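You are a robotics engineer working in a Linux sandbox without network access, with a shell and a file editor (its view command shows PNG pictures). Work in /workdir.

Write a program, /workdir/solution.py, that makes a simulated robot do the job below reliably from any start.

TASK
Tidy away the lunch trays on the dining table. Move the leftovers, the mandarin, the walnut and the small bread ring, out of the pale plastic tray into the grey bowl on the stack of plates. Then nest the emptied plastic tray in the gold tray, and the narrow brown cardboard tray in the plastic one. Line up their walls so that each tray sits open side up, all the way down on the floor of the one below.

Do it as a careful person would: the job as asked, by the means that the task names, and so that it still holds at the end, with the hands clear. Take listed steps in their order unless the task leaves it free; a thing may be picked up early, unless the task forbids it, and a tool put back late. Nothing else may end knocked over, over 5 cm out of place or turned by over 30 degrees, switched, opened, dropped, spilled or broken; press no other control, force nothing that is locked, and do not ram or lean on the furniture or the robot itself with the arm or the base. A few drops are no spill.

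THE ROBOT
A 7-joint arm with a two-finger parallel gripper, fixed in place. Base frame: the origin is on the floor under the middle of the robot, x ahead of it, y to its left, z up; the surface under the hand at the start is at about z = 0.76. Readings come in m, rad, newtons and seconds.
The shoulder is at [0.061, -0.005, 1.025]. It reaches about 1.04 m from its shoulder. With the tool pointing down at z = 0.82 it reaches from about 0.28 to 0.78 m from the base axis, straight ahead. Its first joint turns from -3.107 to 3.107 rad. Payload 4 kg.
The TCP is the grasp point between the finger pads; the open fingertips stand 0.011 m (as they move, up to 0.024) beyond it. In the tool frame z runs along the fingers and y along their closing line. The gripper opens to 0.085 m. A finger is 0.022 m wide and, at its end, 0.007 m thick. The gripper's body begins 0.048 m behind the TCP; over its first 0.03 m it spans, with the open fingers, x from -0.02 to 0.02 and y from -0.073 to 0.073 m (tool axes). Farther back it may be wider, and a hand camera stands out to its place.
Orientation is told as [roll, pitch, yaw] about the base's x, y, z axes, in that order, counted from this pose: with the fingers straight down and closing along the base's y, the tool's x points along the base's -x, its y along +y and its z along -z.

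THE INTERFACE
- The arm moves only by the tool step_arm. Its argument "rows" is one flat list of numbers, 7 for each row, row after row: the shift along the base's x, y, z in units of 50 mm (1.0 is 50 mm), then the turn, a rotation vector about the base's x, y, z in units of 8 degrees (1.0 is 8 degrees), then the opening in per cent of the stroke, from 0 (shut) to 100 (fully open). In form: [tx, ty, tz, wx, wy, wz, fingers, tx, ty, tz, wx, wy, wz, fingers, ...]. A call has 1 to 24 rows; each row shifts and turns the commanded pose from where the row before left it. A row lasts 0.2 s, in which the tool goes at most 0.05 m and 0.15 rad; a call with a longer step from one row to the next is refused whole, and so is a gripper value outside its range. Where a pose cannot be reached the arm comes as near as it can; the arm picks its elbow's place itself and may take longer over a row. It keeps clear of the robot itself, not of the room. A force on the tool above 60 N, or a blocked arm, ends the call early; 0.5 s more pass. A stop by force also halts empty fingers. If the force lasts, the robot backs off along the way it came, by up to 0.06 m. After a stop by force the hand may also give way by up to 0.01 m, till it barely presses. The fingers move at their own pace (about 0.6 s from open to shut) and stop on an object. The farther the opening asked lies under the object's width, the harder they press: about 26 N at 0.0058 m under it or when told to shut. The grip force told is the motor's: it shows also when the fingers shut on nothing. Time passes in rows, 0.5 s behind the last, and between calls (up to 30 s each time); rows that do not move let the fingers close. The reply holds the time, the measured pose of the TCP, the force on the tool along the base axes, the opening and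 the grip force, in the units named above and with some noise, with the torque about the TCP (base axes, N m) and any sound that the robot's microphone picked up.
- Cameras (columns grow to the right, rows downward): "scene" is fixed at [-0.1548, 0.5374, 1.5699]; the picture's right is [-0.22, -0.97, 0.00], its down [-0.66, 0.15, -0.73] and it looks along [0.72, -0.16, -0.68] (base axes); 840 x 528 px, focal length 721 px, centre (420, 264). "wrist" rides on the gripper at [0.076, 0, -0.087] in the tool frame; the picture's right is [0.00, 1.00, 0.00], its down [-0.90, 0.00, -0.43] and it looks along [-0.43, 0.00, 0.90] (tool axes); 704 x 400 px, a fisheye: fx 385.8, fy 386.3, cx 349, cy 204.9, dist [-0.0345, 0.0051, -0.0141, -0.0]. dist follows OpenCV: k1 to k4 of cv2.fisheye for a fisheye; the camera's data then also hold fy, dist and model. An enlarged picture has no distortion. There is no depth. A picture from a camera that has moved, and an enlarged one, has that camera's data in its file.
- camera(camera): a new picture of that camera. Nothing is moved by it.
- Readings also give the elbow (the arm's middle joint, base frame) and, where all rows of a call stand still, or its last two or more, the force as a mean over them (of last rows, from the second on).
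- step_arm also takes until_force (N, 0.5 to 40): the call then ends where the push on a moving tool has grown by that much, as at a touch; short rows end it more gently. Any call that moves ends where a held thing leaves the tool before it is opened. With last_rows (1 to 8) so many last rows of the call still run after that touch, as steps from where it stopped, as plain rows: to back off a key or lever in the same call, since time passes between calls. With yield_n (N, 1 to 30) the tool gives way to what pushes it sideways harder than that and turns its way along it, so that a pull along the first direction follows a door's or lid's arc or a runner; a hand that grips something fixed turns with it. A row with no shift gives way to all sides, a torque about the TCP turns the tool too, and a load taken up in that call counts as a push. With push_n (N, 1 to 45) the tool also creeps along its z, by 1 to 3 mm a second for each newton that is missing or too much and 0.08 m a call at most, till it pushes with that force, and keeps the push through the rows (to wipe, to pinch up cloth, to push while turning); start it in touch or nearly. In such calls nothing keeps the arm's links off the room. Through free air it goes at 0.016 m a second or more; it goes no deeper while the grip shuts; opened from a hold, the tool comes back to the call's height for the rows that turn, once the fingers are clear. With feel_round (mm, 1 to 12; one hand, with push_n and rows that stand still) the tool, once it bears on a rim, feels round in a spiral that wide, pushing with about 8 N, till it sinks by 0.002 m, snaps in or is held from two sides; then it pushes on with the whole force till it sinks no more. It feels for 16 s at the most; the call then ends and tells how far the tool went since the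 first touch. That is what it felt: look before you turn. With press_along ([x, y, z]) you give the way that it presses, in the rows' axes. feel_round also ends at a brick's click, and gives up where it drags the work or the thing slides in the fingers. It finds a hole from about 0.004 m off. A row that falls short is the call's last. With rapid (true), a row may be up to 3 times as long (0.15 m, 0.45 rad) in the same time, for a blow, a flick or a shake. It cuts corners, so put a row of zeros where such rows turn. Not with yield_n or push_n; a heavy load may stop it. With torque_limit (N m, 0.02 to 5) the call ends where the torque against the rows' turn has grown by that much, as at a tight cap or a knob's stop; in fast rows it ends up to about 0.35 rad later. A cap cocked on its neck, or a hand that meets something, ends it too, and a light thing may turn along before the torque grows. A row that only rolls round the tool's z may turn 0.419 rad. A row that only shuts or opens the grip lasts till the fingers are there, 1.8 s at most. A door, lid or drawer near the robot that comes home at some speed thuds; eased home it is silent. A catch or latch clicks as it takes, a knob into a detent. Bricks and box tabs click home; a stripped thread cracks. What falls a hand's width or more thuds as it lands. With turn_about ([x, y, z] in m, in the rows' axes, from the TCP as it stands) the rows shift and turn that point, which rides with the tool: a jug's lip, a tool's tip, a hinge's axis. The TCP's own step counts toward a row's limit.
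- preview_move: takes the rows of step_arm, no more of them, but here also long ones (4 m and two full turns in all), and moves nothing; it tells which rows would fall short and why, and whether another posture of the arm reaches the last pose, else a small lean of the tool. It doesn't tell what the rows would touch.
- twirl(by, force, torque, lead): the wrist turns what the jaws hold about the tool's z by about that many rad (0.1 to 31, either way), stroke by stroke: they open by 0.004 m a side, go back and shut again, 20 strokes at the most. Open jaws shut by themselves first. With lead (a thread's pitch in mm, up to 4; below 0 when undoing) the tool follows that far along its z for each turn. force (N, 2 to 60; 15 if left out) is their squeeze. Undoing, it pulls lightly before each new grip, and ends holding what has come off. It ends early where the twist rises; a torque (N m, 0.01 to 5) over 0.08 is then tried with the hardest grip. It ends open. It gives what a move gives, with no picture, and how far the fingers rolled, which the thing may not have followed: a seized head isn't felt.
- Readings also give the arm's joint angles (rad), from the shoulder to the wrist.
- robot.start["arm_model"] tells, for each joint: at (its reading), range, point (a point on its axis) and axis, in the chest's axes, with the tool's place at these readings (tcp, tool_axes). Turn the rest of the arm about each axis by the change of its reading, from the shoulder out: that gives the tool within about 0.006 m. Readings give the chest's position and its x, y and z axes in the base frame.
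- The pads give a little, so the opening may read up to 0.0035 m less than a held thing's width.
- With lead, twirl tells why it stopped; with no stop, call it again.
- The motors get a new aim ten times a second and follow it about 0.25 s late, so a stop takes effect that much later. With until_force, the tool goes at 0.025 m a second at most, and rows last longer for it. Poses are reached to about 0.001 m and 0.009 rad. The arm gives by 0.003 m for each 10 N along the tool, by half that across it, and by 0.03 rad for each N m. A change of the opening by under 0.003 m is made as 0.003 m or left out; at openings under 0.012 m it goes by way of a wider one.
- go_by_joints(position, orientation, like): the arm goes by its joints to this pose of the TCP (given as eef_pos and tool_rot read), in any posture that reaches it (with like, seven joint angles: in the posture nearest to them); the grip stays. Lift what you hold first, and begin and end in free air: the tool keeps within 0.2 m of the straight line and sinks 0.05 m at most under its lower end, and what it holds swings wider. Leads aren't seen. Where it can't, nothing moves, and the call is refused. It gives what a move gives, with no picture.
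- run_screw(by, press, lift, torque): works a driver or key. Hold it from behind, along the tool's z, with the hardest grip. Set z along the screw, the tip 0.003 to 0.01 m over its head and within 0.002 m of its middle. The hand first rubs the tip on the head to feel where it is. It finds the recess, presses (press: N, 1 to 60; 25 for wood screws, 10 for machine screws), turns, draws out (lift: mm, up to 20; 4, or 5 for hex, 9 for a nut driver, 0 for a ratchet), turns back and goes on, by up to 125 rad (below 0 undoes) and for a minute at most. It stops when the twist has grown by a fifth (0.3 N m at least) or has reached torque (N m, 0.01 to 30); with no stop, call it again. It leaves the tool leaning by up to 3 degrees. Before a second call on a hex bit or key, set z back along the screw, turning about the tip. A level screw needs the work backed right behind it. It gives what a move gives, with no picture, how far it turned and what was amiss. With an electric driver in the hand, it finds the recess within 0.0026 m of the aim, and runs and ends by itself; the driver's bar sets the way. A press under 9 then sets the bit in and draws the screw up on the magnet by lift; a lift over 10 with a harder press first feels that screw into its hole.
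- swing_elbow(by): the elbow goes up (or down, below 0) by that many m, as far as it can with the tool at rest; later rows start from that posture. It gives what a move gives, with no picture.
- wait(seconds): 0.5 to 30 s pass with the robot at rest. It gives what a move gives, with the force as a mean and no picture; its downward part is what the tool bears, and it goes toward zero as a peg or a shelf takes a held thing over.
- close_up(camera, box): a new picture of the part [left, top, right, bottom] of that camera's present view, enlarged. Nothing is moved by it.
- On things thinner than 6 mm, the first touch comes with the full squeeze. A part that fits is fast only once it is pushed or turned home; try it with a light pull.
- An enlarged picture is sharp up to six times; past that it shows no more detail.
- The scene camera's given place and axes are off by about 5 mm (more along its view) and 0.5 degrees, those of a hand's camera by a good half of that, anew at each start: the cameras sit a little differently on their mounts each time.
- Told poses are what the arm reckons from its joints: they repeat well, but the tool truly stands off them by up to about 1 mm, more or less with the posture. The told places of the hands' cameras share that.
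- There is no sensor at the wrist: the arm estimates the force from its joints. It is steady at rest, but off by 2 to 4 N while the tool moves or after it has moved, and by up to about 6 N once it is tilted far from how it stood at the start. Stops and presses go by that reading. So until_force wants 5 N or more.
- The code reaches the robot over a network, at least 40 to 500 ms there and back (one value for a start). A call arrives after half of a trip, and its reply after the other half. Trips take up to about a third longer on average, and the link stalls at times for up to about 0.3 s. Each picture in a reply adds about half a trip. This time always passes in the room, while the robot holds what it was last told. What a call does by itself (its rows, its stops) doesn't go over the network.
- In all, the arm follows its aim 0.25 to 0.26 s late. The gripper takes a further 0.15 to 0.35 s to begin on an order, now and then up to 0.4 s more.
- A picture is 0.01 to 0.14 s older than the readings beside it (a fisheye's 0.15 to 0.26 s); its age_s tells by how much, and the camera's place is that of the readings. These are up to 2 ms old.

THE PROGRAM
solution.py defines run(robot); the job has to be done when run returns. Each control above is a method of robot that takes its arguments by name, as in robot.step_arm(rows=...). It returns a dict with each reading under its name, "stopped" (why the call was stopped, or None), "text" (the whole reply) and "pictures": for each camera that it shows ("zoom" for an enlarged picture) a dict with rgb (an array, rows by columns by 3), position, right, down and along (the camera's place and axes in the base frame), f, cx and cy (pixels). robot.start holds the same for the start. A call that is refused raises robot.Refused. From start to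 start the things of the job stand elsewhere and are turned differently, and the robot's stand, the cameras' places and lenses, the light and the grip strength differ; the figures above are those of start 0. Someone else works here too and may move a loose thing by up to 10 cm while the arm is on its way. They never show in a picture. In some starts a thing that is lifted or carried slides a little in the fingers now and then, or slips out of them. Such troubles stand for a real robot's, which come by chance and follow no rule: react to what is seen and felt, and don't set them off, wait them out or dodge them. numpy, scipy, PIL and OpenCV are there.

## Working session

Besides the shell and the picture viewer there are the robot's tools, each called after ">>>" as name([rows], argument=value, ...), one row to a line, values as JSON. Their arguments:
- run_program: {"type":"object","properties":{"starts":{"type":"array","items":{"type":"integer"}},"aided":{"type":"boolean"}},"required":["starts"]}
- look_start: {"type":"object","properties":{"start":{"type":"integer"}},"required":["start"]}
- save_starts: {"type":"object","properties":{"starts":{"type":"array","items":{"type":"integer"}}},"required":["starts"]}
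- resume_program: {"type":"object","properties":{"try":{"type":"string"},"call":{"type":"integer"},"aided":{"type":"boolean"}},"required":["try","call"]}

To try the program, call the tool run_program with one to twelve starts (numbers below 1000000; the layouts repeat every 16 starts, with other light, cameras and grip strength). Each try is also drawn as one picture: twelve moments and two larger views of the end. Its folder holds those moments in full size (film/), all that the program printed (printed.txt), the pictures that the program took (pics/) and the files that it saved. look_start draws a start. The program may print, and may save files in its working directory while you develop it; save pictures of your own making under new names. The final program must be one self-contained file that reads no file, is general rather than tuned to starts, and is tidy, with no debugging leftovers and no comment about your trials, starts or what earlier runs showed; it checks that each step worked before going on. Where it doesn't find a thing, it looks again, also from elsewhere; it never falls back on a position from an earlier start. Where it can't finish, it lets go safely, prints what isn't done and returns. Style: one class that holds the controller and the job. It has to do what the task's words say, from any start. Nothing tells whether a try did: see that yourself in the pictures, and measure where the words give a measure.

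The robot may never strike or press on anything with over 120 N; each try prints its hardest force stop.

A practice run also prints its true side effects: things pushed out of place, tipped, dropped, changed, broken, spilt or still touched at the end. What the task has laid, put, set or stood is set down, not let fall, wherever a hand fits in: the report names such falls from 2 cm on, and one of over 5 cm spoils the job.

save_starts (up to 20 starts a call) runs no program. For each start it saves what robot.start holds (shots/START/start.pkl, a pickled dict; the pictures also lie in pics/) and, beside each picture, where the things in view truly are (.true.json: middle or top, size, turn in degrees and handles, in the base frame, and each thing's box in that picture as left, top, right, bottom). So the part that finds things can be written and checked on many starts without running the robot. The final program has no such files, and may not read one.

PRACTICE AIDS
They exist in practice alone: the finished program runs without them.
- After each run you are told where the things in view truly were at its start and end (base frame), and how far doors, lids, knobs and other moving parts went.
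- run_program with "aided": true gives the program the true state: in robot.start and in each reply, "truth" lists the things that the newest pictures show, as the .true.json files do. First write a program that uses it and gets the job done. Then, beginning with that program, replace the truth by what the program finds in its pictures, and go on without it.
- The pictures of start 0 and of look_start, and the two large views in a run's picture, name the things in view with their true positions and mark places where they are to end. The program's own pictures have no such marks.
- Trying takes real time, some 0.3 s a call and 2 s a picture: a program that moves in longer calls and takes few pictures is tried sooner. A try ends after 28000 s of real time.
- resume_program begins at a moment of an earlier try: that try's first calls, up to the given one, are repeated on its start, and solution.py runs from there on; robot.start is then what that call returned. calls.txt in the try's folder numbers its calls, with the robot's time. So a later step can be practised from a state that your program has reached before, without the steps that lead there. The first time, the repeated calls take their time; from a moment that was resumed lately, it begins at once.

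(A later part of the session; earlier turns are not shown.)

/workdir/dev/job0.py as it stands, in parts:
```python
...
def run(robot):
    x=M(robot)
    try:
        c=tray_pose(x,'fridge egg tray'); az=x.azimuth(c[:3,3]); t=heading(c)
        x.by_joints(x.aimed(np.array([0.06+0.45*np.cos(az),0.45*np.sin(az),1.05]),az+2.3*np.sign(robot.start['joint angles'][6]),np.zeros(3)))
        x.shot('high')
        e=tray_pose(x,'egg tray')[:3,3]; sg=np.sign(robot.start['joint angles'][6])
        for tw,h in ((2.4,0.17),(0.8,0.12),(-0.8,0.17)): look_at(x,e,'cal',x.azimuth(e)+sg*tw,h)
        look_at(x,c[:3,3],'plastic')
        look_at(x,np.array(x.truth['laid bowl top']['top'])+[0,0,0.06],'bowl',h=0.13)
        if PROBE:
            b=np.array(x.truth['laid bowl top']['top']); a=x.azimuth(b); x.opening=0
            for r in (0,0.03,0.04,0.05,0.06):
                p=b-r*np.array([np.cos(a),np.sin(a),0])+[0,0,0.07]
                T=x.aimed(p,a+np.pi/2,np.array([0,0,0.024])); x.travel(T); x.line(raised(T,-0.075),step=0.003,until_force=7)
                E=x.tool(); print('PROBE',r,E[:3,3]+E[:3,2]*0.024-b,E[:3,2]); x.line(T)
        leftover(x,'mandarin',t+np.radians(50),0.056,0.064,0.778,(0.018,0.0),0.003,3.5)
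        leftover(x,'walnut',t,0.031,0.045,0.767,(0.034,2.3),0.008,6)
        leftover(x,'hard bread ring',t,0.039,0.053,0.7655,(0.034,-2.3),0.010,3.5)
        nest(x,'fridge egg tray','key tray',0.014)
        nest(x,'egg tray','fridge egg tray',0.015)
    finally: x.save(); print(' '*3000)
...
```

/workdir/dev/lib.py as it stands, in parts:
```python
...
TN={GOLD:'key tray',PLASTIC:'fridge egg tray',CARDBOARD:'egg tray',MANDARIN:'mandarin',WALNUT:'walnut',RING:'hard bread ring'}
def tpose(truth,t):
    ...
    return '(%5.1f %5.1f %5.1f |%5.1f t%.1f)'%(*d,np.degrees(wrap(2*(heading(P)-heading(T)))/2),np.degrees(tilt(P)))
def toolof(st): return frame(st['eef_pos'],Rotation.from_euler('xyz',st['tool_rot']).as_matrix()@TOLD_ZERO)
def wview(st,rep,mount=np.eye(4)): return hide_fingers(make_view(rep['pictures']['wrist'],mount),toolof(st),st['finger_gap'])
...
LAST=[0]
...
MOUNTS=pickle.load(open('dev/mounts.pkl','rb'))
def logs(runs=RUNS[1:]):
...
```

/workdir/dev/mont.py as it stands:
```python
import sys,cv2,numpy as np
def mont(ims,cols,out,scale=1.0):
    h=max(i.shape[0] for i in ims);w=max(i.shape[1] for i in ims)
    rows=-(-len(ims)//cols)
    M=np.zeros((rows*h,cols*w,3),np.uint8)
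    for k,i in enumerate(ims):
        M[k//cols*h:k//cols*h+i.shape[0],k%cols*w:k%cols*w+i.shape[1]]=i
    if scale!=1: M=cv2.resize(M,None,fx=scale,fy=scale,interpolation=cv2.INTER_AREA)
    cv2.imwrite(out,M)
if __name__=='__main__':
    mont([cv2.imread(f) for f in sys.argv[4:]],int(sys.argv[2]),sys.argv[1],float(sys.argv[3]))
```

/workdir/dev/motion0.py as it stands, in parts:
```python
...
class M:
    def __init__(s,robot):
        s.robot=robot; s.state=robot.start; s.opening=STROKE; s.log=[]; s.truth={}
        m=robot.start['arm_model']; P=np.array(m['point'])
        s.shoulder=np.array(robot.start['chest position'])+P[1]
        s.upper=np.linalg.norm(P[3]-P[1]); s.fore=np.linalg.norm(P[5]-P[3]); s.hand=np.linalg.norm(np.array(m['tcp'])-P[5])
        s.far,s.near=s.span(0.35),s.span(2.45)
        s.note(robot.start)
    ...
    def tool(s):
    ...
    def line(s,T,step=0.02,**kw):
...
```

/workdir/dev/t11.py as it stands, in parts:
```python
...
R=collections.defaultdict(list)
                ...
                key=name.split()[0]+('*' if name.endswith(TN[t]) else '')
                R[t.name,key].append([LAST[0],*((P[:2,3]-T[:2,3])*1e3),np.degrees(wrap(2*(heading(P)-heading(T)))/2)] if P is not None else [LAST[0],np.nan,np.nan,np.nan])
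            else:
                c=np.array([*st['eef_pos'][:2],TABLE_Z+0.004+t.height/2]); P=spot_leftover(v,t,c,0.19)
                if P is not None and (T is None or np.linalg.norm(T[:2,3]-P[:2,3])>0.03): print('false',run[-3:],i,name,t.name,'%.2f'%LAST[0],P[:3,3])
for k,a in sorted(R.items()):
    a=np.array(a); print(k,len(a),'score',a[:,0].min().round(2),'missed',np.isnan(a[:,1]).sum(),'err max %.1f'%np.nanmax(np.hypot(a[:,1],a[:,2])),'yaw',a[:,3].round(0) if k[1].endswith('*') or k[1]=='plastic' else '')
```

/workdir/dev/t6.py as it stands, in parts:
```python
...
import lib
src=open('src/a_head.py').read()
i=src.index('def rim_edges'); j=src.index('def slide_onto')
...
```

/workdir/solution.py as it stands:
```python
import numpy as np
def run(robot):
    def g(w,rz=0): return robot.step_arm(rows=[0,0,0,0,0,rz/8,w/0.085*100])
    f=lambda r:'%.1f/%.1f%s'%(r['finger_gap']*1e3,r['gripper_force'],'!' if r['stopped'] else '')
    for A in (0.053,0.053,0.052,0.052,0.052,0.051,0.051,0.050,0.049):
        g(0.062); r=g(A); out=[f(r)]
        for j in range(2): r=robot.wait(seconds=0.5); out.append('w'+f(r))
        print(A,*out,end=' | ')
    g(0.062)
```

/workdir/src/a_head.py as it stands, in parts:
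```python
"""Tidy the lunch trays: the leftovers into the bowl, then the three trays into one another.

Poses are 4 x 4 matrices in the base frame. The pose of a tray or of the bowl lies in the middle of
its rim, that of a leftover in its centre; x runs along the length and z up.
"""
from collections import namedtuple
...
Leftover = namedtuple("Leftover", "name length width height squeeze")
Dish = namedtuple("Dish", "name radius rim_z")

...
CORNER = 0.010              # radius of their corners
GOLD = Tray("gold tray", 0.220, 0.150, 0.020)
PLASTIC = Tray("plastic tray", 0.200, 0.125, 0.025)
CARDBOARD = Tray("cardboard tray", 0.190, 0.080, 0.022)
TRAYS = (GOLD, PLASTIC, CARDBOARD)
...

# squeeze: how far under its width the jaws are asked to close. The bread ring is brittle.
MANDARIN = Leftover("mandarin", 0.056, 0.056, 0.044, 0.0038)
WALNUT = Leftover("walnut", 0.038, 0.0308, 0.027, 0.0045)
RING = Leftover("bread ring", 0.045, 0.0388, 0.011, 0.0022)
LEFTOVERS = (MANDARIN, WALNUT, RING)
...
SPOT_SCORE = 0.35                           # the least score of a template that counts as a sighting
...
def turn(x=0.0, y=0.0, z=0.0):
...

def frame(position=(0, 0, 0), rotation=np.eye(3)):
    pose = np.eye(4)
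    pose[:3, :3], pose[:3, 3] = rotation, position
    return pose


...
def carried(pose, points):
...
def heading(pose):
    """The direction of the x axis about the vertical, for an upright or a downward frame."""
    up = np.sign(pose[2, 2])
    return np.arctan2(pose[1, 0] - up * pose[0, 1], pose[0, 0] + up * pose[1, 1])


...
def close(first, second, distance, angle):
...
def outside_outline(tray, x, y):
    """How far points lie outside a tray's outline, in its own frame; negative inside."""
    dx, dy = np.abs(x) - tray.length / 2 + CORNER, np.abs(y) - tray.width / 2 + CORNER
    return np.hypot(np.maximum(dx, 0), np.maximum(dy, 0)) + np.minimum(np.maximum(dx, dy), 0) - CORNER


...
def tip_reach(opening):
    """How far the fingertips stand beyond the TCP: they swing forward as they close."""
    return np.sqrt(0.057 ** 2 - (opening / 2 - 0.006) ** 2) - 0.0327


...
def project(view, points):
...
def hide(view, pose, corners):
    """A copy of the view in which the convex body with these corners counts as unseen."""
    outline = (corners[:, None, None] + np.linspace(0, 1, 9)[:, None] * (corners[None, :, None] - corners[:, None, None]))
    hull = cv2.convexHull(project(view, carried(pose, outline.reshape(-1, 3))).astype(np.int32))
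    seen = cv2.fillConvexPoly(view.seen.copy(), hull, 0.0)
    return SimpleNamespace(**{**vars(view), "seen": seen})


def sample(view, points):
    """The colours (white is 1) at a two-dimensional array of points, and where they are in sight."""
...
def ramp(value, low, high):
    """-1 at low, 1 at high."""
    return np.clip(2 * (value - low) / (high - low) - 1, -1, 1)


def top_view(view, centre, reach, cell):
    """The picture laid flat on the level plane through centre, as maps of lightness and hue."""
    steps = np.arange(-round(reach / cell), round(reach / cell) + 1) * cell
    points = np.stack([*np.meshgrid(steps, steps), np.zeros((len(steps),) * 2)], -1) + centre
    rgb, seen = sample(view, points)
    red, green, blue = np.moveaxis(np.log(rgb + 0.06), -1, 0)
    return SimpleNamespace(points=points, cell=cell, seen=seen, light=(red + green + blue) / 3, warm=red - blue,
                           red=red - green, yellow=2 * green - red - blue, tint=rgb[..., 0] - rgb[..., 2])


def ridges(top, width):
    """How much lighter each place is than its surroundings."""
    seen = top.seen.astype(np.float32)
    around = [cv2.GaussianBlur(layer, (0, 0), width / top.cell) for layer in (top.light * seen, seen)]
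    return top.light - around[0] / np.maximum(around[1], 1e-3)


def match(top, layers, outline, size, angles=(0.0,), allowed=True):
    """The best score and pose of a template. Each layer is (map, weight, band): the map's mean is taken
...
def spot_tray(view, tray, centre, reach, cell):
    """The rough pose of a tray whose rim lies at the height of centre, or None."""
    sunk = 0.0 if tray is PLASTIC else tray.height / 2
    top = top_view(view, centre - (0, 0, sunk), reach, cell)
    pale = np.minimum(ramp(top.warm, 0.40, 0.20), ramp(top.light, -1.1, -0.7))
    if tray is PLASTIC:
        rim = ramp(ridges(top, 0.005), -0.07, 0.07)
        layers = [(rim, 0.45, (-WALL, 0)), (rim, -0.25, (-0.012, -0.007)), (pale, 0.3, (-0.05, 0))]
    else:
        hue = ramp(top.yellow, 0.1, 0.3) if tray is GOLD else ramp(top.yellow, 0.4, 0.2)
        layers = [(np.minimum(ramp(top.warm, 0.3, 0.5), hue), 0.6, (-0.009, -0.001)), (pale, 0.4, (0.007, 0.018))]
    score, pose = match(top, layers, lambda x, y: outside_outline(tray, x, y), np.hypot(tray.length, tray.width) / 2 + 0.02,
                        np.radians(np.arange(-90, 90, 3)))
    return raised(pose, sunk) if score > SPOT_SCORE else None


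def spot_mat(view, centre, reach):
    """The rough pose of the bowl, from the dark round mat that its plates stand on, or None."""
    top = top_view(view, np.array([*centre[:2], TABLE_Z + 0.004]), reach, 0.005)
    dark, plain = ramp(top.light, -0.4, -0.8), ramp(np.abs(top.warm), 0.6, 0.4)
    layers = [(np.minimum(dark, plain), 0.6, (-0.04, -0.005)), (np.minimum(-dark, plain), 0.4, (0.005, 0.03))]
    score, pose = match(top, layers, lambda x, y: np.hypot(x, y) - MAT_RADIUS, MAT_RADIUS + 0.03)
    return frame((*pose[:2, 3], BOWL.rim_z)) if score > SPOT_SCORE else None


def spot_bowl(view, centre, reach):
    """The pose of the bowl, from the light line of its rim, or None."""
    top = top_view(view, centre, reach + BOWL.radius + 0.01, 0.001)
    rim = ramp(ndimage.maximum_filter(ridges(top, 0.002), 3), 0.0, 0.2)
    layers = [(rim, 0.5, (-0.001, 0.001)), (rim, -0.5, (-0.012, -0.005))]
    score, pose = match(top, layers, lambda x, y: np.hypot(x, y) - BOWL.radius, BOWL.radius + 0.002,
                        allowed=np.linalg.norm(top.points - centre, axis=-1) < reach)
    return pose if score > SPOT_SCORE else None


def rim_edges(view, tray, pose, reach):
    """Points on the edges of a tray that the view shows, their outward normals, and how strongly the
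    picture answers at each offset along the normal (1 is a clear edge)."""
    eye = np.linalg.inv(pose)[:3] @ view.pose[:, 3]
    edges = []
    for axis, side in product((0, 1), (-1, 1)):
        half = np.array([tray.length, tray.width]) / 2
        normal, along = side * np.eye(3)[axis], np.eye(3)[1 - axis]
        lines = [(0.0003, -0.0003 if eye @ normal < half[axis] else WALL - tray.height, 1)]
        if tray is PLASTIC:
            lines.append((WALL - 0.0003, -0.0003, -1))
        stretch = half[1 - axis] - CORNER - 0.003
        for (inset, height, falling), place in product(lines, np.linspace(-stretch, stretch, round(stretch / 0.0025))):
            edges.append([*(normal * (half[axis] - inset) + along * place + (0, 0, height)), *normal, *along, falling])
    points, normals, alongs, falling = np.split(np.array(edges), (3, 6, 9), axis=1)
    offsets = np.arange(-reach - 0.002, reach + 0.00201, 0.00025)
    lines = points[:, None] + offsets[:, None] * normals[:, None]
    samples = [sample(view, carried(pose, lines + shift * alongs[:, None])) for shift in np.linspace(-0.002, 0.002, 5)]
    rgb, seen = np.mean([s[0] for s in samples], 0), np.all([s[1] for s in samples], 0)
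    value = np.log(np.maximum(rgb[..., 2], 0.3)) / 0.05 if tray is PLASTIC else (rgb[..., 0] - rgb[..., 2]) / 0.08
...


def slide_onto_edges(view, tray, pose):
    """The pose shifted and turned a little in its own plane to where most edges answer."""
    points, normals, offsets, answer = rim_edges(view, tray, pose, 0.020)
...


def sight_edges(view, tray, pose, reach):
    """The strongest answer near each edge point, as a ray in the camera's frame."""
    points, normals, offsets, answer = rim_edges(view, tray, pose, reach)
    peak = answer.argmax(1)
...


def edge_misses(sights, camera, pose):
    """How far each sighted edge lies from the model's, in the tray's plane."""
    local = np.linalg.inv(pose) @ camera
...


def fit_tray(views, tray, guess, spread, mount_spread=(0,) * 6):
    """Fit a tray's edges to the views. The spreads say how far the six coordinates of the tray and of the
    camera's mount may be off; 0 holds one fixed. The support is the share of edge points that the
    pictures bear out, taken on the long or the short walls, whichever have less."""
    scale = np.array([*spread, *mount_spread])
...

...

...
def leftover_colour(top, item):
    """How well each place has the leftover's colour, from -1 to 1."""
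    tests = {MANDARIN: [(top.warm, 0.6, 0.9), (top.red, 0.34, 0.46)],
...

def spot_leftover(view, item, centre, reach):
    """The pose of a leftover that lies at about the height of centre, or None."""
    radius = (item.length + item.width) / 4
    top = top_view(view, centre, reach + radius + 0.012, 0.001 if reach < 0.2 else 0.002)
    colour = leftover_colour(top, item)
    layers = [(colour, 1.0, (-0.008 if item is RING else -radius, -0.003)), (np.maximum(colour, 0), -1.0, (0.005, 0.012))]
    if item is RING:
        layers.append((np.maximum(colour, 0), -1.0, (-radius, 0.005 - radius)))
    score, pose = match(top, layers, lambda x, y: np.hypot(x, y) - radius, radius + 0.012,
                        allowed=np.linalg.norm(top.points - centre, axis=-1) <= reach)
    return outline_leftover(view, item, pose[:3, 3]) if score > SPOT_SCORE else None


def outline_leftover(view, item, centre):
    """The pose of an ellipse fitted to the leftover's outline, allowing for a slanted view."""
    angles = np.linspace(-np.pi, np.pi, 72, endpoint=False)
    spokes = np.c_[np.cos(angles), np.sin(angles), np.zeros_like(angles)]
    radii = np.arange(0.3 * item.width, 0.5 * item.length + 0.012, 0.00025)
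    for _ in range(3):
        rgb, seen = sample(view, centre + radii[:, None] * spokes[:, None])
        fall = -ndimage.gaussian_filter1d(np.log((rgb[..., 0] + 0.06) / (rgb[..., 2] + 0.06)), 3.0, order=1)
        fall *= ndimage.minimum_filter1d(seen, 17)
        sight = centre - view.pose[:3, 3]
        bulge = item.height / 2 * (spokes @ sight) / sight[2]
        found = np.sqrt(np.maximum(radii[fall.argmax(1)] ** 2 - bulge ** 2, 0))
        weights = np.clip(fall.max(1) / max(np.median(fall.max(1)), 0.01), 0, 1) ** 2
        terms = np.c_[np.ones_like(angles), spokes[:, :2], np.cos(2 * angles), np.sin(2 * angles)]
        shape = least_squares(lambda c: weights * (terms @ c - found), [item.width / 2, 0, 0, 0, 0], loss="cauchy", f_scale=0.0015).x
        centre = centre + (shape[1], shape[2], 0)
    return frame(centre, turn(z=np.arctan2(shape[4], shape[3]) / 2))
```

```bash
cd /workdir; python3 - <<'E'
s=open('src/a_head.py').read()
s=s.replace('''# squeeze: how far under its width the jaws are asked to close. The bread ring is brittle.
MANDARIN = Leftover("mandarin", 0.056, 0.056, 0.044, 0.0038)
WALNUT = Leftover("walnut", 0.038, 0.0308, 0.027, 0.0045)
RING = Leftover("bread ring", 0.045, 0.0388, 0.011, 0.0022)''','''# squeeze: how far under its width the jaws are asked to close. The bread ring is brittle.
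MANDARIN = Leftover("mandarin", 0.056, 0.056, 0.044, 0.0045)
WALNUT = Leftover("walnut", 0.038, 0.031, 0.027, 0.0055)
RING = Leftover("bread ring", 0.045, 0.045, 0.011, 0.0029)''')
i=s.index("def spot_leftover")
s=s[:i]+'''def spot_leftover(view, item, centre, reach):
    """The pose of a leftover that lies at about the height of centre, or None."""
    radius = (item.length + item.width) / 4
    top = top_view(view, centre, reach + radius + 0.012, 0.001 if reach < 0.1 else 0.002)
    colour = leftover_colour(top, item)
    layers = [(colour, 1.0, (-0.009 if item is RING else -radius, -0.003)), (np.maximum(colour, 0), -1.0, (0.005, 0.012))]
    if item is RING:
        layers.append((np.maximum(colour, 0), -1.0, (-radius, 0.005 - radius)))
    allowed = np.linalg.norm(top.points - centre, axis=-1) <= reach
    for _ in range(8):
        score, pose = match(top, layers, lambda x, y: np.hypot(x, y) - radius, radius + 0.012, allowed=allowed)
        if score < SPOT_SCORE:
            break
        outlined = outline_leftover(view, item, pose[:3, 3])
        if outlined is not None:
            return outlined
        allowed &= np.linalg.norm(top.points - pose[:3, 3], axis=-1) > radius
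    return None


def outline_leftover(view, item, centre):
    """The pose of an oval fitted to the leftover's outline, or None where no outline of its size is seen."""
    radius, eye = (item.length + item.width) / 4, view.pose[:3, 3]
    flattening = np.array([1, 1, item.height / 2 / radius])
    angles = np.linspace(-np.pi, np.pi, 72, endpoint=False)
    terms = np.array([np.ones_like(angles), *(wave(k * angles) for k in (1, 2, 3) for wave in (np.cos, np.sin))]).T
    radii = np.arange(0.6 * radius, radius + 0.012, 0.00025)
    for _ in range(3):
        facing = Rotation.align_vectors([(eye - centre) / flattening], [(0, 0, 1)])[0].as_matrix()
        axes = facing.T[:2] * flattening
        rgb, seen = sample(view, centre + radii[:, None] * (terms[:, 1:3] @ axes)[:, None])
        fall = -ndimage.gaussian_filter1d(np.log((rgb[..., 0] + 0.06) / (rgb[..., 2] + 0.06)), 3.0, order=1)
        fall *= ndimage.minimum_filter1d(seen, 17)
        found, weights = radii[fall.argmax(1)], np.clip(fall.max(1) / 0.025, 0, 1) ** 2
        stiffness = np.array([0.1, 0.1, 0.1, 1, 1, 2, 2]) if item is WALNUT else np.array([0.1, 0.1, 0.1, 6, 6, 9, 9])
        shape = least_squares(lambda c: np.r_[weights * (radius + terms @ c - found), stiffness * c], np.zeros(7),
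                              loss="soft_l1", f_scale=0.001).x
        middle = centre + shape[1:3] @ axes
        centre = eye + (middle - eye) * (centre[2] - eye[2]) / (middle[2] - eye[2])
    borne_out = (np.abs(radius + terms @ shape - found) < 0.0015) & (weights > 0.5)
    STATS[:]=borne_out.mean(),shape[0]/radius,np.median(fall.max(1))
    if borne_out.mean() < 0.5 or abs(shape[0]) > 0.25 * radius:
        return None
    return frame(centre, turn(z=np.arctan2(shape[4], shape[3]) / 2))
STATS=[0,0,0]
'''
open('src/a_head.py','w').write(s)
t=open('dev/t11.py').read()
t=t.replace("[LAST[0],*((P","[LAST[0],*STATS,*((P").replace("[LAST[0],np.nan,np.nan,np.nan]","[LAST[0],*[np.nan]*6]").replace("'%.2f'%LAST[0],P[:3,3])","'%.2f'%LAST[0],P[:3,3],np.array(STATS)*100)")
t=t[:t.index("for k,a in")]+'''for k,a in sorted(R.items()):
    a=np.array(a); print(k,len(a),'score',a[:,0].min().round(2),'miss',np.isnan(a[:,1]).sum(),'borne %.2f size %.2f..%.2f fall %.3f'%(np.nanmin(a[:,1]),np.nanmin(a[:,2]),np.nanmax(a[:,2]),np.nanmin(a[:,3])),'err',np.hypot(a[:,4],a[:,5]).round(1),*(['yaw',a[:,6].round(0)] if k[0]=='walnut' else []))
'''
open('dev/t11.py','w').write(t)
E
python3 dev/t11.py 2>&1 | grep -v Warn | cut -c1-190
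```

```text
('bread ring', 'after*') 6 score 0.79 miss 0 borne 0.79 size -0.00..0.02 fall 0.069 err [0.7 0.1 0.8 0.6 0.4 0.9]
('bread ring', 'high') 1 score 0.99 miss 0 borne 1.00 size -0.04..-0.04 fall 0.047 err [1.]
('bread ring', 'hover') 12 score 0.96 miss 0 borne 0.89 size -0.04..-0.03 fall 0.067 err [0.6 0.8 0.8 0.5 1.4 0.4 1.9 0.4 1.  1.  0.9 1.1]
('bread ring', 'hover*') 6 score 0.95 miss 0 borne 0.96 size -0.04..-0.02 fall 0.071 err [0.9 0.1 0.6 1.5 0.8 0.5]
('bread ring', 'plastic') 6 score 0.96 miss 0 borne 0.90 size -0.05..-0.04 fall 0.060 err [0.2 0.9 0.8 0.4 0.5 0.3]
('bread ring', 'pre') 12 score 0.9 miss 0 borne 0.89 size -0.04..-0.00 fall 0.072 err [0.1 0.9 1.2 0.7 2.2 1.4 0.2 0.9 1.3 1.6 1.4 1.1]
('bread ring', 'pre*') 6 score 0.91 miss 0 borne 0.99 size -0.02..-0.00 fall 0.080 err [1.6 0.3 0.4 1.  1.9 0.9]
('mandarin', 'after') 10 score 0.85 miss 0 borne 0.83 size -0.03..-0.00 fall 0.072 err [2.1 1.6 1.1 0.9 1.  1.3 1.6 1.4 2.5 1.8]
('mandarin', 'after*') 5 score 0.87 miss 0 borne 0.99 size -0.04..-0.01 fall 0.092 err [3.1 1.5 0.7 1.3 2.5]
('mandarin', 'hover') 1 score 0.92 miss 0 borne 0.86 size -0.03..-0.03 fall 0.072 err [0.5]
('mandarin', 'hover*') 6 score 0.91 miss 0 borne 0.86 size -0.01..0.01 fall 0.068 err [2.2 2.7 2.4 3.  3.  1.2]
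('mandarin', 'look') 2 score 0.93 miss 0 borne 0.99 size -0.05..-0.03 fall 0.081 err [0.  0.8]
('mandarin', 'plastic') 6 score 0.82 miss 0 borne 0.68 size -0.03..-0.01 fall 0.059 err [0.9 2.8 0.9 1.2 1.8 0.8]
('mandarin', 'pre') 2 score 0.76 miss 0 borne 0.78 size -0.01..0.03 fall 0.060 err [1.4 3.2]
('mandarin', 'pre*') 6 score 0.93 miss 0 borne 0.86 size 0.00..0.04 fall 0.075 err [2.1 3.7 4.1 1.8 2.7 1.4]
('walnut', 'after') 4 score 0.68 miss 0 borne 0.71 size -0.09..0.02 fall 0.053 err [3.8 3.9 5.2 3.4] yaw [ -5. -10.   3. -21.]
('walnut', 'after*') 4 score 0.68 miss 0 borne 0.74 size -0.08..-0.01 fall 0.029 err [4.3 4.9 4.2 3.7] yaw [ -5.  -4.  -3. -20.]
('walnut', 'hover') 7 score 0.0 miss 6 borne 0.53 size -0.18..-0.18 fall 0.031 err [nan nan nan nan 7.3 nan nan] yaw [ nan  nan  nan  nan -86.  nan  nan]
('walnut', 'hover*') 6 score 0.74 miss 0 borne 1.00 size -0.11..-0.10 fall 0.047 err [2.7 3.6 2.9 3.6 3.2 3.1] yaw [-18. -18. -18. -18. -20. -18.]
('walnut', 'look') 4 score 0.74 miss 0 borne 0.93 size -0.10..-0.07 fall 0.042 err [2.1 1.7 3.1 2.8] yaw [-17. -23. -17. -13.]
('walnut', 'plastic') 6 score 0.76 miss 0 borne 1.00 size -0.10..-0.09 fall 0.043 err [3.1 3.6 4.1 3.6 3.5 3.4] yaw [-19. -17. -19. -22. -20. -19.]
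('walnut', 'pre') 4 score 0.0 miss 3 borne 1.00 size -0.06..-0.06 fall 0.059 err [nan 1.7 nan nan] yaw [ nan -17.  nan  nan]
('walnut', 'pre*') 6 score 0.76 miss 0 borne 1.00 size -0.10..-0.09 fall 0.053 err [2.8 4.  3.2 3.1 2.7 3.3] yaw [-17. -16. -17. -18. -18. -16.]
```

```bash
cd /workdir; cat > dev/t12.py <<'E'
from lib import *
ims=[]
for t in (MANDARIN,WALNUT):
  for run,i,name,st,rep in logs():
    if name in('plastic','hover '+TN[t],'pre '+TN[t],'lift '+TN[t]):
        v=wview(st,rep,MOUNTS[run]); T=tpose(rep['truth'],t); P=spot_leftover(v,t,T[:3,3],0.05)
        if P is None: print(run[-3:],name,'None',np.array(STATS)); continue
        d=(P[:3,3]-T[:3,3])*1e3; s=T[:3,3]-v.pose[:3,3]; u=s[:2]/np.linalg.norm(s[:2]); tool=toolof(st)
        print(run[-3:],'%-14s'%name,'obj',(T[:3,:3].T@d)[:2].round(1),'sight',np.array([u@d[:2],u[0]*d[1]-u[1]*d[0]]).round(1),'slope %.2f'%(np.linalg.norm(s[:2])/-s[2]),'tool',(tool[:3,:3].T@d)[:2].round(1),np.array(STATS))
        if name.startswith(('pre','lift')) and run[-2:] in('t5','t6','14'):
            im=cv2.resize(np.ascontiguousarray(rep['pictures']['wrist']['rgb'][...,::-1]),None,fx=2,fy=2,interpolation=cv2.INTER_CUBIC)
            for X,c in((T,(0,255,0)),(P,(0,0,255))):
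                a,b,e=project(v,carried(X,np.array([[0,0,0],[0.02,0,0],[-0.02,0,0]])))*2; cv2.line(im,tuple(b.astype(int)),tuple(e.astype(int)),c,1); cv2.circle(im,tuple(a.astype(int)),3,c,-1)
            ims.append(im[250:700,450:950])
mont(ims,6,'dev/m.png',0.6)
E
python3 dev/t12.py | grep -v "^rt8\|^t12\|^rt1"
```

```text
rt5 plastic        obj [-0.6 -0.7] sight [ 0.5 -0.8] slope 0.55 tool [-0.2 -0.9] [ 0.68 -0.03  0.07]
rt5 hover mandarin obj [-1.3 -1.9] sight [2.2 0.2] slope 0.48 tool [-2.2  0.2] [ 0.94 -0.    0.07]
rt5 pre mandarin   obj [-1.4 -1.7] sight [2.2 0.1] slope 0.54 tool [-2.2  0. ] [0.94 0.02 0.08]
rt5 lift mandarin  obj [-1.8 -1.2] sight [ 2.1 -0.6] slope 0.78 tool [-2.1 -0.6] [ 0.57 -0.01  0.09]
rt6 plastic        obj [-2. -2.] sight [ 1.6 -2.4] slope 0.57 tool [-0.7 -2.7] [ 0.75 -0.01  0.06]
rt6 hover mandarin obj [-2.1 -1.7] sight [ 2.6 -0.5] slope 0.48 tool [-2.7 -0.5] [0.97 0.01 0.07]
rt6 pre mandarin   obj [-3.  -2.2] sight [ 3.6 -0.9] slope 0.55 tool [-3.6 -0.9] [0.9  0.03 0.08]
rt6 lift mandarin  obj [-1.9 -1.8] sight [ 2.6 -0.3] slope 0.79 tool [-2.6 -0.2] [0.62 0.01 0.08]
t14 plastic        obj [-0.5 -1.8] sight [-0.2 -1.8] slope 0.23 tool [ 1.4 -1.2] [ 1.   -0.02  0.08]
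t14 hover mandarin obj [-2.1 -2.1] sight [ 3.  -0.3] slope 0.45 tool [-3.  -0.2] [0.96 0.01 0.07]
t14 pre mandarin   obj [-1.2 -2.4] sight [2.6 0.6] slope 0.53 tool [-2.6  0.6] [0.86 0.02 0.08]
t14 lift mandarin  obj [-2.7 -0.7] sight [ 2.2 -1.7] slope 0.75 tool [-2.3 -1.6] [ 0.5  -0.01  0.08]
rt5 plastic        obj [-2.9 -1. ] sight [-2.7 -1.5] slope 0.34 tool [ 1.1 -2.9] [ 1.   -0.1   0.04]
rt5 hover walnut   obj [-2.6 -0.8] sight [-2.6 -0.8] slope 0.47 tool [ 2.6 -0.8] [ 1.   -0.1   0.05]
rt5 pre walnut     obj [-2.6 -1.1] sight [-2.6 -1.1] slope 0.55 tool [ 2.6 -1.1] [ 1.   -0.09  0.06]
rt5 lift walnut None [ 0.4  -0.15  0.02]
rt6 plastic        obj [-3.5 -1. ] sight [-3. -2.] slope 0.30 tool [ 0.9 -3.5] [ 1.   -0.09  0.04]
rt6 hover walnut   obj [-3.4 -1.2] sight [-3.4 -1.1] slope 0.47 tool [ 3.4 -1.2] [ 1.   -0.1   0.05]
rt6 pre walnut     obj [-3.9 -0.9] sight [-3.9 -0.9] slope 0.56 tool [ 3.9 -0.9] [ 1.   -0.09  0.06]
rt6 lift walnut None [ 0.39 -0.23  0.03]
t14 plastic        obj [-2.6 -2.3] sight [-3.4  0.4] slope 0.57 tool [ 3.4 -0.5] [ 1.   -0.1   0.05]
t14 hover walnut   obj [-2.8 -1.5] sight [-2.8 -1.5] slope 0.45 tool [ 2.8 -1.5] [ 1.   -0.1   0.05]
t14 pre walnut     obj [-2.3 -1.4] sight [-2.3 -1.4] slope 0.52 tool [ 2.3 -1.4] [ 1.   -0.1   0.06]
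t14 lift walnut None [ 0.43 -0.2   0.02]
```

View /workdir/dev/m.png

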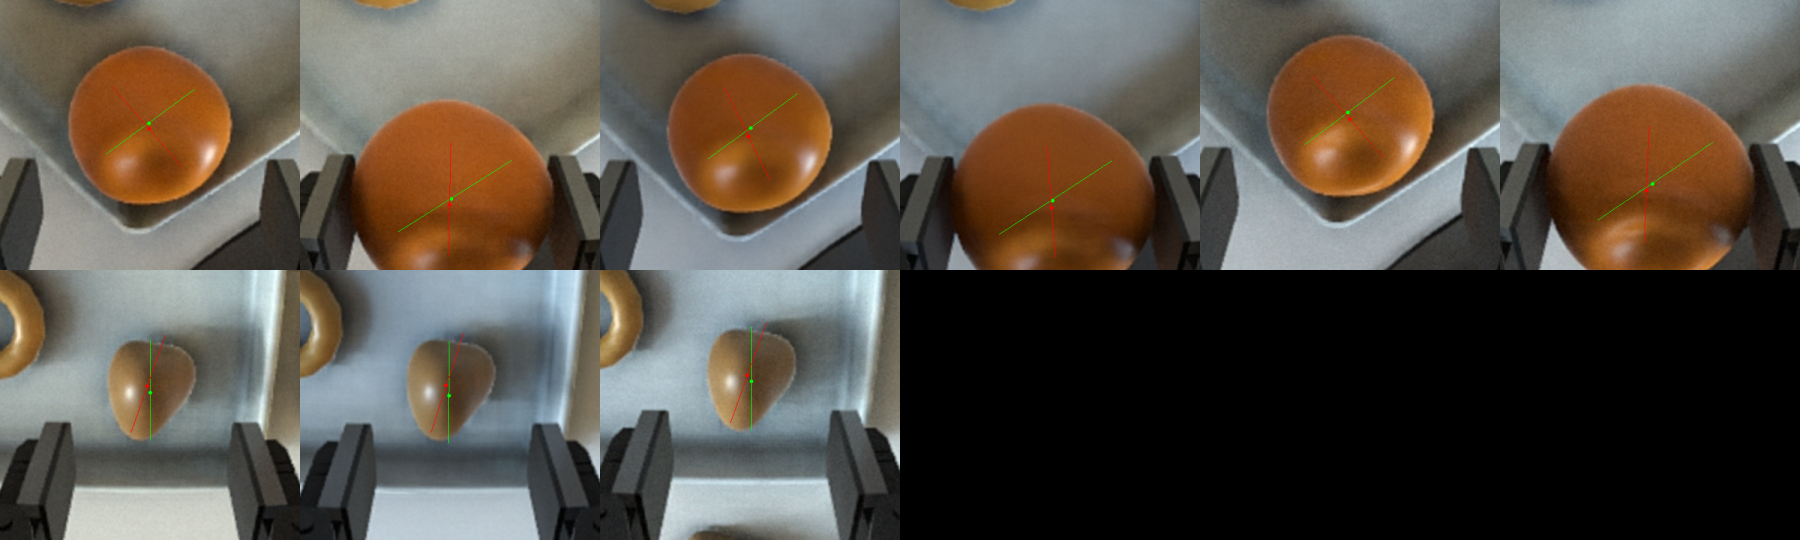

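```bash
cd /workdir; cat > src/main.py <<'E'
"""Tidy the lunch trays: the leftovers into the bowl, then the three trays into one another.

Poses are 4 x 4 matrices in the base frame. The pose of a tray or of the bowl lies in the middle of
its rim, that of a leftover in its centre; x runs along the length and z up.
"""
from collections import namedtuple
from contextlib import suppress
from itertools import product
from types import SimpleNamespace

import cv2
import numpy as np
from scipy import ndimage
from scipy.optimize import least_squares
from scipy.spatial.transform import Rotation

# support: the share of its edges that a picture has to bear out.
Tray = namedtuple("Tray", "name length width height support")
# squeeze: how far under its width the jaws close. symmetry: how many equal grips there are in a full turn.
Leftover = namedtuple("Leftover", "name length width height squeeze symmetry")
Dish = namedtuple("Dish", "name radius rim_z")

TABLE_Z = 0.76
WALL = 0.004                # thickness of the trays' walls and floors
CORNER = 0.010              # radius of their corners
GOLD = Tray("gold tray", 0.220, 0.150, 0.020, 0.4)
PLASTIC = Tray("plastic tray", 0.200, 0.125, 0.025, 0.35)
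CARDBOARD = Tray("cardboard tray", 0.190, 0.080, 0.022, 0.55)
TRAYS = (GOLD, PLASTIC, CARDBOARD)
BELOW = {PLASTIC: GOLD, CARDBOARD: PLASTIC}

MANDARIN = Leftover("mandarin", 0.056, 0.056, 0.044, 0.0045, 36)
WALNUT = Leftover("walnut", 0.038, 0.031, 0.027, 0.0055, 2)
RING = Leftover("bread ring", 0.045, 0.045, 0.011, 0.0029, 6)
LEFTOVERS = (MANDARIN, WALNUT, RING)

BOWL = Dish("bowl", 0.078, TABLE_Z + 0.078)
MAT_RADIUS = 0.199
# Cuts through the place setting, as (distance from the bowl's axis, height above the table).
BOWL_CUT = np.array([(0, 0.018), (0.036, 0.018), (0.047, 0.023), (0.057, 0.033), (0.068, 0.050), (0.078, 0.078)])
PLATES_CUT = np.array([(0.045, 0.014), (0.080, 0.017), (0.105, 0.029), (0.106, 0.014), (0.140, 0.025),
                       (0.141, 0.004), (MAT_RADIUS, 0.004), (MAT_RADIUS + 0.001, 0)])

STROKE = 0.085
DOWN = np.diag([1.0, -1.0, -1.0])           # tool axes with the fingers down and the camera towards +x
TOLD_ZERO = np.diag([-1.0, 1.0, -1.0])      # tool axes where the robot tells roll, pitch and yaw as zero
MAX_TWIST = 2.7                             # of the wrist, from the camera facing away from the robot
TOUCH = 7.5                                 # the force that ends a careful move
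CARRY_Z = TABLE_Z + 0.045                   # underside of a carried thing: low, so that a slip does little harm
CLEAR_Z = TABLE_Z + 0.16                    # the empty hand crosses the table above this
SWEEP_Z = TABLE_Z + 0.31                    # the empty hand is above even the tall ornaments
PINCH_FROM_END = 0.066                      # a tray pinched here has its end right under the hand camera
SPOT_SCORE = 0.35                           # the least score of a template that counts as a sighting
ATTEMPTS = 6


# ---------------------------------------------------------------------------------------- geometry

def wrap(angle):
    return (angle + np.pi) % (2 * np.pi) - np.pi


def turn(x=0.0, y=0.0, z=0.0):
    return Rotation.from_rotvec([x, y, z]).as_matrix()


def rotvec(rotation):
    return Rotation.from_matrix(rotation).as_rotvec()


def frame(position=(0, 0, 0), rotation=np.eye(3)):
    pose = np.eye(4)
    pose[:3, :3], pose[:3, 3] = rotation, position
    return pose


def nudge(six):
    return frame(six[:3], turn(*six[3:]))


def raised(pose, height):
    return frame((0, 0, height)) @ pose


def carried(pose, points):
    return np.asarray(points) @ pose[:3, :3].T + pose[:3, 3]


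def heading(pose):
    """The direction of the x axis about the vertical, for an upright or a downward frame."""
    up = np.sign(pose[2, 2])
    return np.arctan2(pose[1, 0] - up * pose[0, 1], pose[0, 0] + up * pose[1, 1])


def levelled(pose, height):
    return frame((*pose[:2, 3], height), turn(z=heading(pose)))


def distance(first, second):
    """The distance between two poses as seen from above."""
    return np.linalg.norm(first[:2, 3] - second[:2, 3])


def close(first, second, shift, angle):
    return (np.linalg.norm(first[:3, 3] - second[:3, 3]) < shift
            and np.linalg.norm(rotvec(first[:3, :3].T @ second[:3, :3])) < angle)


def along_sight(view, pose, height):
    """The pose moved along the view's line of sight to that height."""
    eye = view.pose[:3, 3]
    return frame(eye + (pose[:3, 3] - eye) * (height - eye[2]) / (pose[2, 3] - eye[2]), pose[:3, :3])


def grid(xs, ys, zs):
    return np.array(list(product(xs, ys, zs)))


def outside_outline(tray, x, y):
    """How far points lie outside a tray's outline, in its own frame; negative inside."""
    dx, dy = np.abs(x) - tray.length / 2 + CORNER, np.abs(y) - tray.width / 2 + CORNER
    return np.hypot(np.maximum(dx, 0), np.maximum(dy, 0)) + np.minimum(np.maximum(dx, dy), 0) - CORNER


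def body_points(thing):
    """The corners of a tray, or points all over a leftover, in its own frame."""
    if thing in TRAYS:
        return grid((-0.5, 0.5), (-0.5, 0.5), (-1, 0)) * (thing.length, thing.width, thing.height)
    azimuth, latitude, _ = grid(np.radians(range(0, 360, 20)), np.radians((-90, -65, -45, -25, 0, 45)), (0,)).T
    ball = np.c_[np.cos(azimuth) * np.cos(latitude), np.sin(azimuth) * np.cos(latitude), np.sin(latitude)]
    tube = thing.height / 2 if thing is RING else thing.width / 2
    core = np.c_[np.cos(azimuth), np.sin(azimuth), 0 * azimuth] * (thing.length / 2 - tube, thing.width / 2 - tube, 0)
    return core + ball * (tube, tube, thing.height / 2)


def tip_reach(opening):
    """How far the fingertips stand beyond the TCP: they swing forward as they close."""
    return np.sqrt(0.057 ** 2 - (opening / 2 - 0.006) ** 2) - 0.0327


def hand_points(*openings):
    """Points on the underside of the fingers, the gripper's body and the camera, in the tool frame."""
    parts = [grid((-0.02, 0.02), (0.05, 0.073), (-0.048,)), grid((0.06, 0.1), (0, 0.04), (-0.06,))]
    for opening in openings:
        for outward, back in ((0, 0), (0.007, 0), (0.013, 0.018), (0.021, 0.036), (0.033, 0.048)):
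            parts.append(grid(np.linspace(-0.011, 0.011, 5), (opening / 2 + outward,), (tip_reach(opening) - back,)))
    half = np.concatenate(parts)
    return np.r_[half, half * (1, -1, 1)]


def ground(places, points):
    """The height of the table, or of the highest known thing, at each point."""
    height = np.full(points.shape[:-1], TABLE_Z)
    for thing, pose in places.items():
        x, y = np.moveaxis((points[..., :2] - pose[:2, 3]) @ np.linalg.inv(pose[:2, :2]).T, -1, 0)
        if thing is BOWL:
            out = np.hypot(x, y)
            top = TABLE_Z + np.where(out < BOWL.radius + 0.004, np.interp(out, *BOWL_CUT.T), np.interp(out, *PLATES_CUT.T))
        elif thing in TRAYS:
            out, rim = outside_outline(thing, x, y), pose[2, 3] + pose[2, 0] * x + pose[2, 1] * y
            top = np.select([out > 0, out > -WALL], [0, rim], rim - thing.height + WALL)
        else:
            within = np.maximum(1 - (2 * x / thing.length) ** 2 - (2 * y / thing.width) ** 2, 0)
            top = np.where(within > 0, pose[2, 3] + thing.height / 2 * np.sqrt(within), 0)
        height = np.maximum(height, top)
    return height


def overlap(places, points, margin):
    """How far the points have to rise to clear everything, with that margin to the sides."""
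    angles = np.radians(range(0, 360, 60))
    around = points[:, None] + margin * np.c_[np.cos(angles), np.sin(angles), 0 * angles]
    return (ground(places, around) - around[..., 2]).max()


# ---------------------------------------------------------------------------------------- pictures

def make_view(picture, mount=np.eye(4)):
    """A picture with its colours scaled so that white is 1, its camera, and a mask of what is in sight."""
    rgb = picture["rgb"].astype(np.float32)
    colours = cv2.resize(rgb, None, fx=0.125, fy=0.125, interpolation=cv2.INTER_AREA).reshape(-1, 3) + 1
    cast = np.abs(np.log(colours[:, 0] / colours[:, 2]))
    greys = colours[cast <= max(0.4, cast.min())]
    lightness = greys.sum(1)
    white = np.median(greys[lightness >= np.percentile(lightness, 70)], axis=0)
    axes = Rotation.from_matrix(np.array([picture["right"], picture["down"], picture["along"]]).T).as_matrix()
    return SimpleNamespace(rgb=cv2.GaussianBlur(rgb / white, (0, 0), 0.6), seen=np.ones(rgb.shape[:2], np.float32),
                           pose=frame(picture["position"], axes) @ mount, dist=picture.get("dist"),
                           focal=np.array([picture["f"], picture.get("fy", picture["f"])]),
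                           centre=np.array([picture["cx"], picture["cy"]]) - 0.5)


def project(view, points):
    local = carried(np.linalg.inv(view.pose), points)
    if view.dist is None:
        return local[..., :2] / np.maximum(local[..., 2:], 1e-3) * view.focal + view.centre
    radius = np.maximum(np.hypot(local[..., 0], local[..., 1]), 1e-9)
    angle = np.minimum(np.arctan2(radius, local[..., 2]), 1.3)
    bent = angle * np.polyval([*view.dist[::-1], 1.0], angle ** 2)
    return local[..., :2] * (bent / radius)[..., None] * view.focal + view.centre


def altered(view, **changes):
    return SimpleNamespace(**{**vars(view), **changes})


def hide(view, pose, corners):
    """A copy of the view in which the convex body with these corners counts as unseen."""
    edges = corners[:, None, None] + np.linspace(0, 1, 9)[:, None] * (corners[None, :, None] - corners[:, None, None])
    hull = cv2.convexHull(project(view, carried(pose, edges.reshape(-1, 3))).astype(np.int32))
    return altered(view, seen=cv2.fillConvexPoly(view.seen.copy(), hull, 0.0))


def hide_fingers(view, tool, opening):
    pad, tip = opening / 2, tip_reach(opening)
    finger = grid((-0.014, 0.014), (pad - 0.003, pad + 0.015), (tip + 0.002, tip - 0.06))
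    links = np.r_[grid((-0.018, 0.018), (pad, pad + 0.032), (tip - 0.046,)), grid((-0.018, 0.018), (0, 0.07), (-0.07,))]
    for corners, side in product((finger, links), (-1, 1)):
        view = hide(view, tool, corners * (1, side, 1))
    return view


def sample(view, points):
    """The colours at a two-dimensional array of points, and where they are in sight."""
    pixels = project(view, points).astype(np.float32)
    rgb, seen = (cv2.remap(layer, pixels, None, cv2.INTER_LINEAR) for layer in (view.rgb, view.seen))
    return rgb, seen > 0.99


def ramp(value, low, high):
    """-1 at low, 1 at high."""
    return np.clip(2 * (value - low) / (high - low) - 1, -1, 1)


def top_view(view, centre, reach, cell):
    """The picture laid flat on the level plane through centre, as maps of lightness and hue."""
    steps = np.arange(-round(reach / cell), round(reach / cell) + 1) * cell
    points = np.stack([*np.meshgrid(steps, steps), np.zeros((len(steps),) * 2)], -1) + centre
    rgb, seen = sample(view, points)
    red, green, blue = np.moveaxis(np.log(rgb + 0.06), -1, 0)
    return SimpleNamespace(points=points, cell=cell, seen=seen, light=(red + green + blue) / 3, warm=red - blue,
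                           red=red - green, yellow=2 * green - red - blue)


def ridges(top, width):
    """How much lighter each place is than its surroundings."""
    seen = top.seen.astype(np.float32)
    around = [cv2.GaussianBlur(layer, (0, 0), width / top.cell) for layer in (top.light * seen, seen)]
    return top.light - around[0] / np.maximum(around[1], 1e-3)


def match(top, layers, outline, size, angles=(0.0,), allowed=True):
    """The pose at which a template scores best, or None if it scores too little. Each layer is
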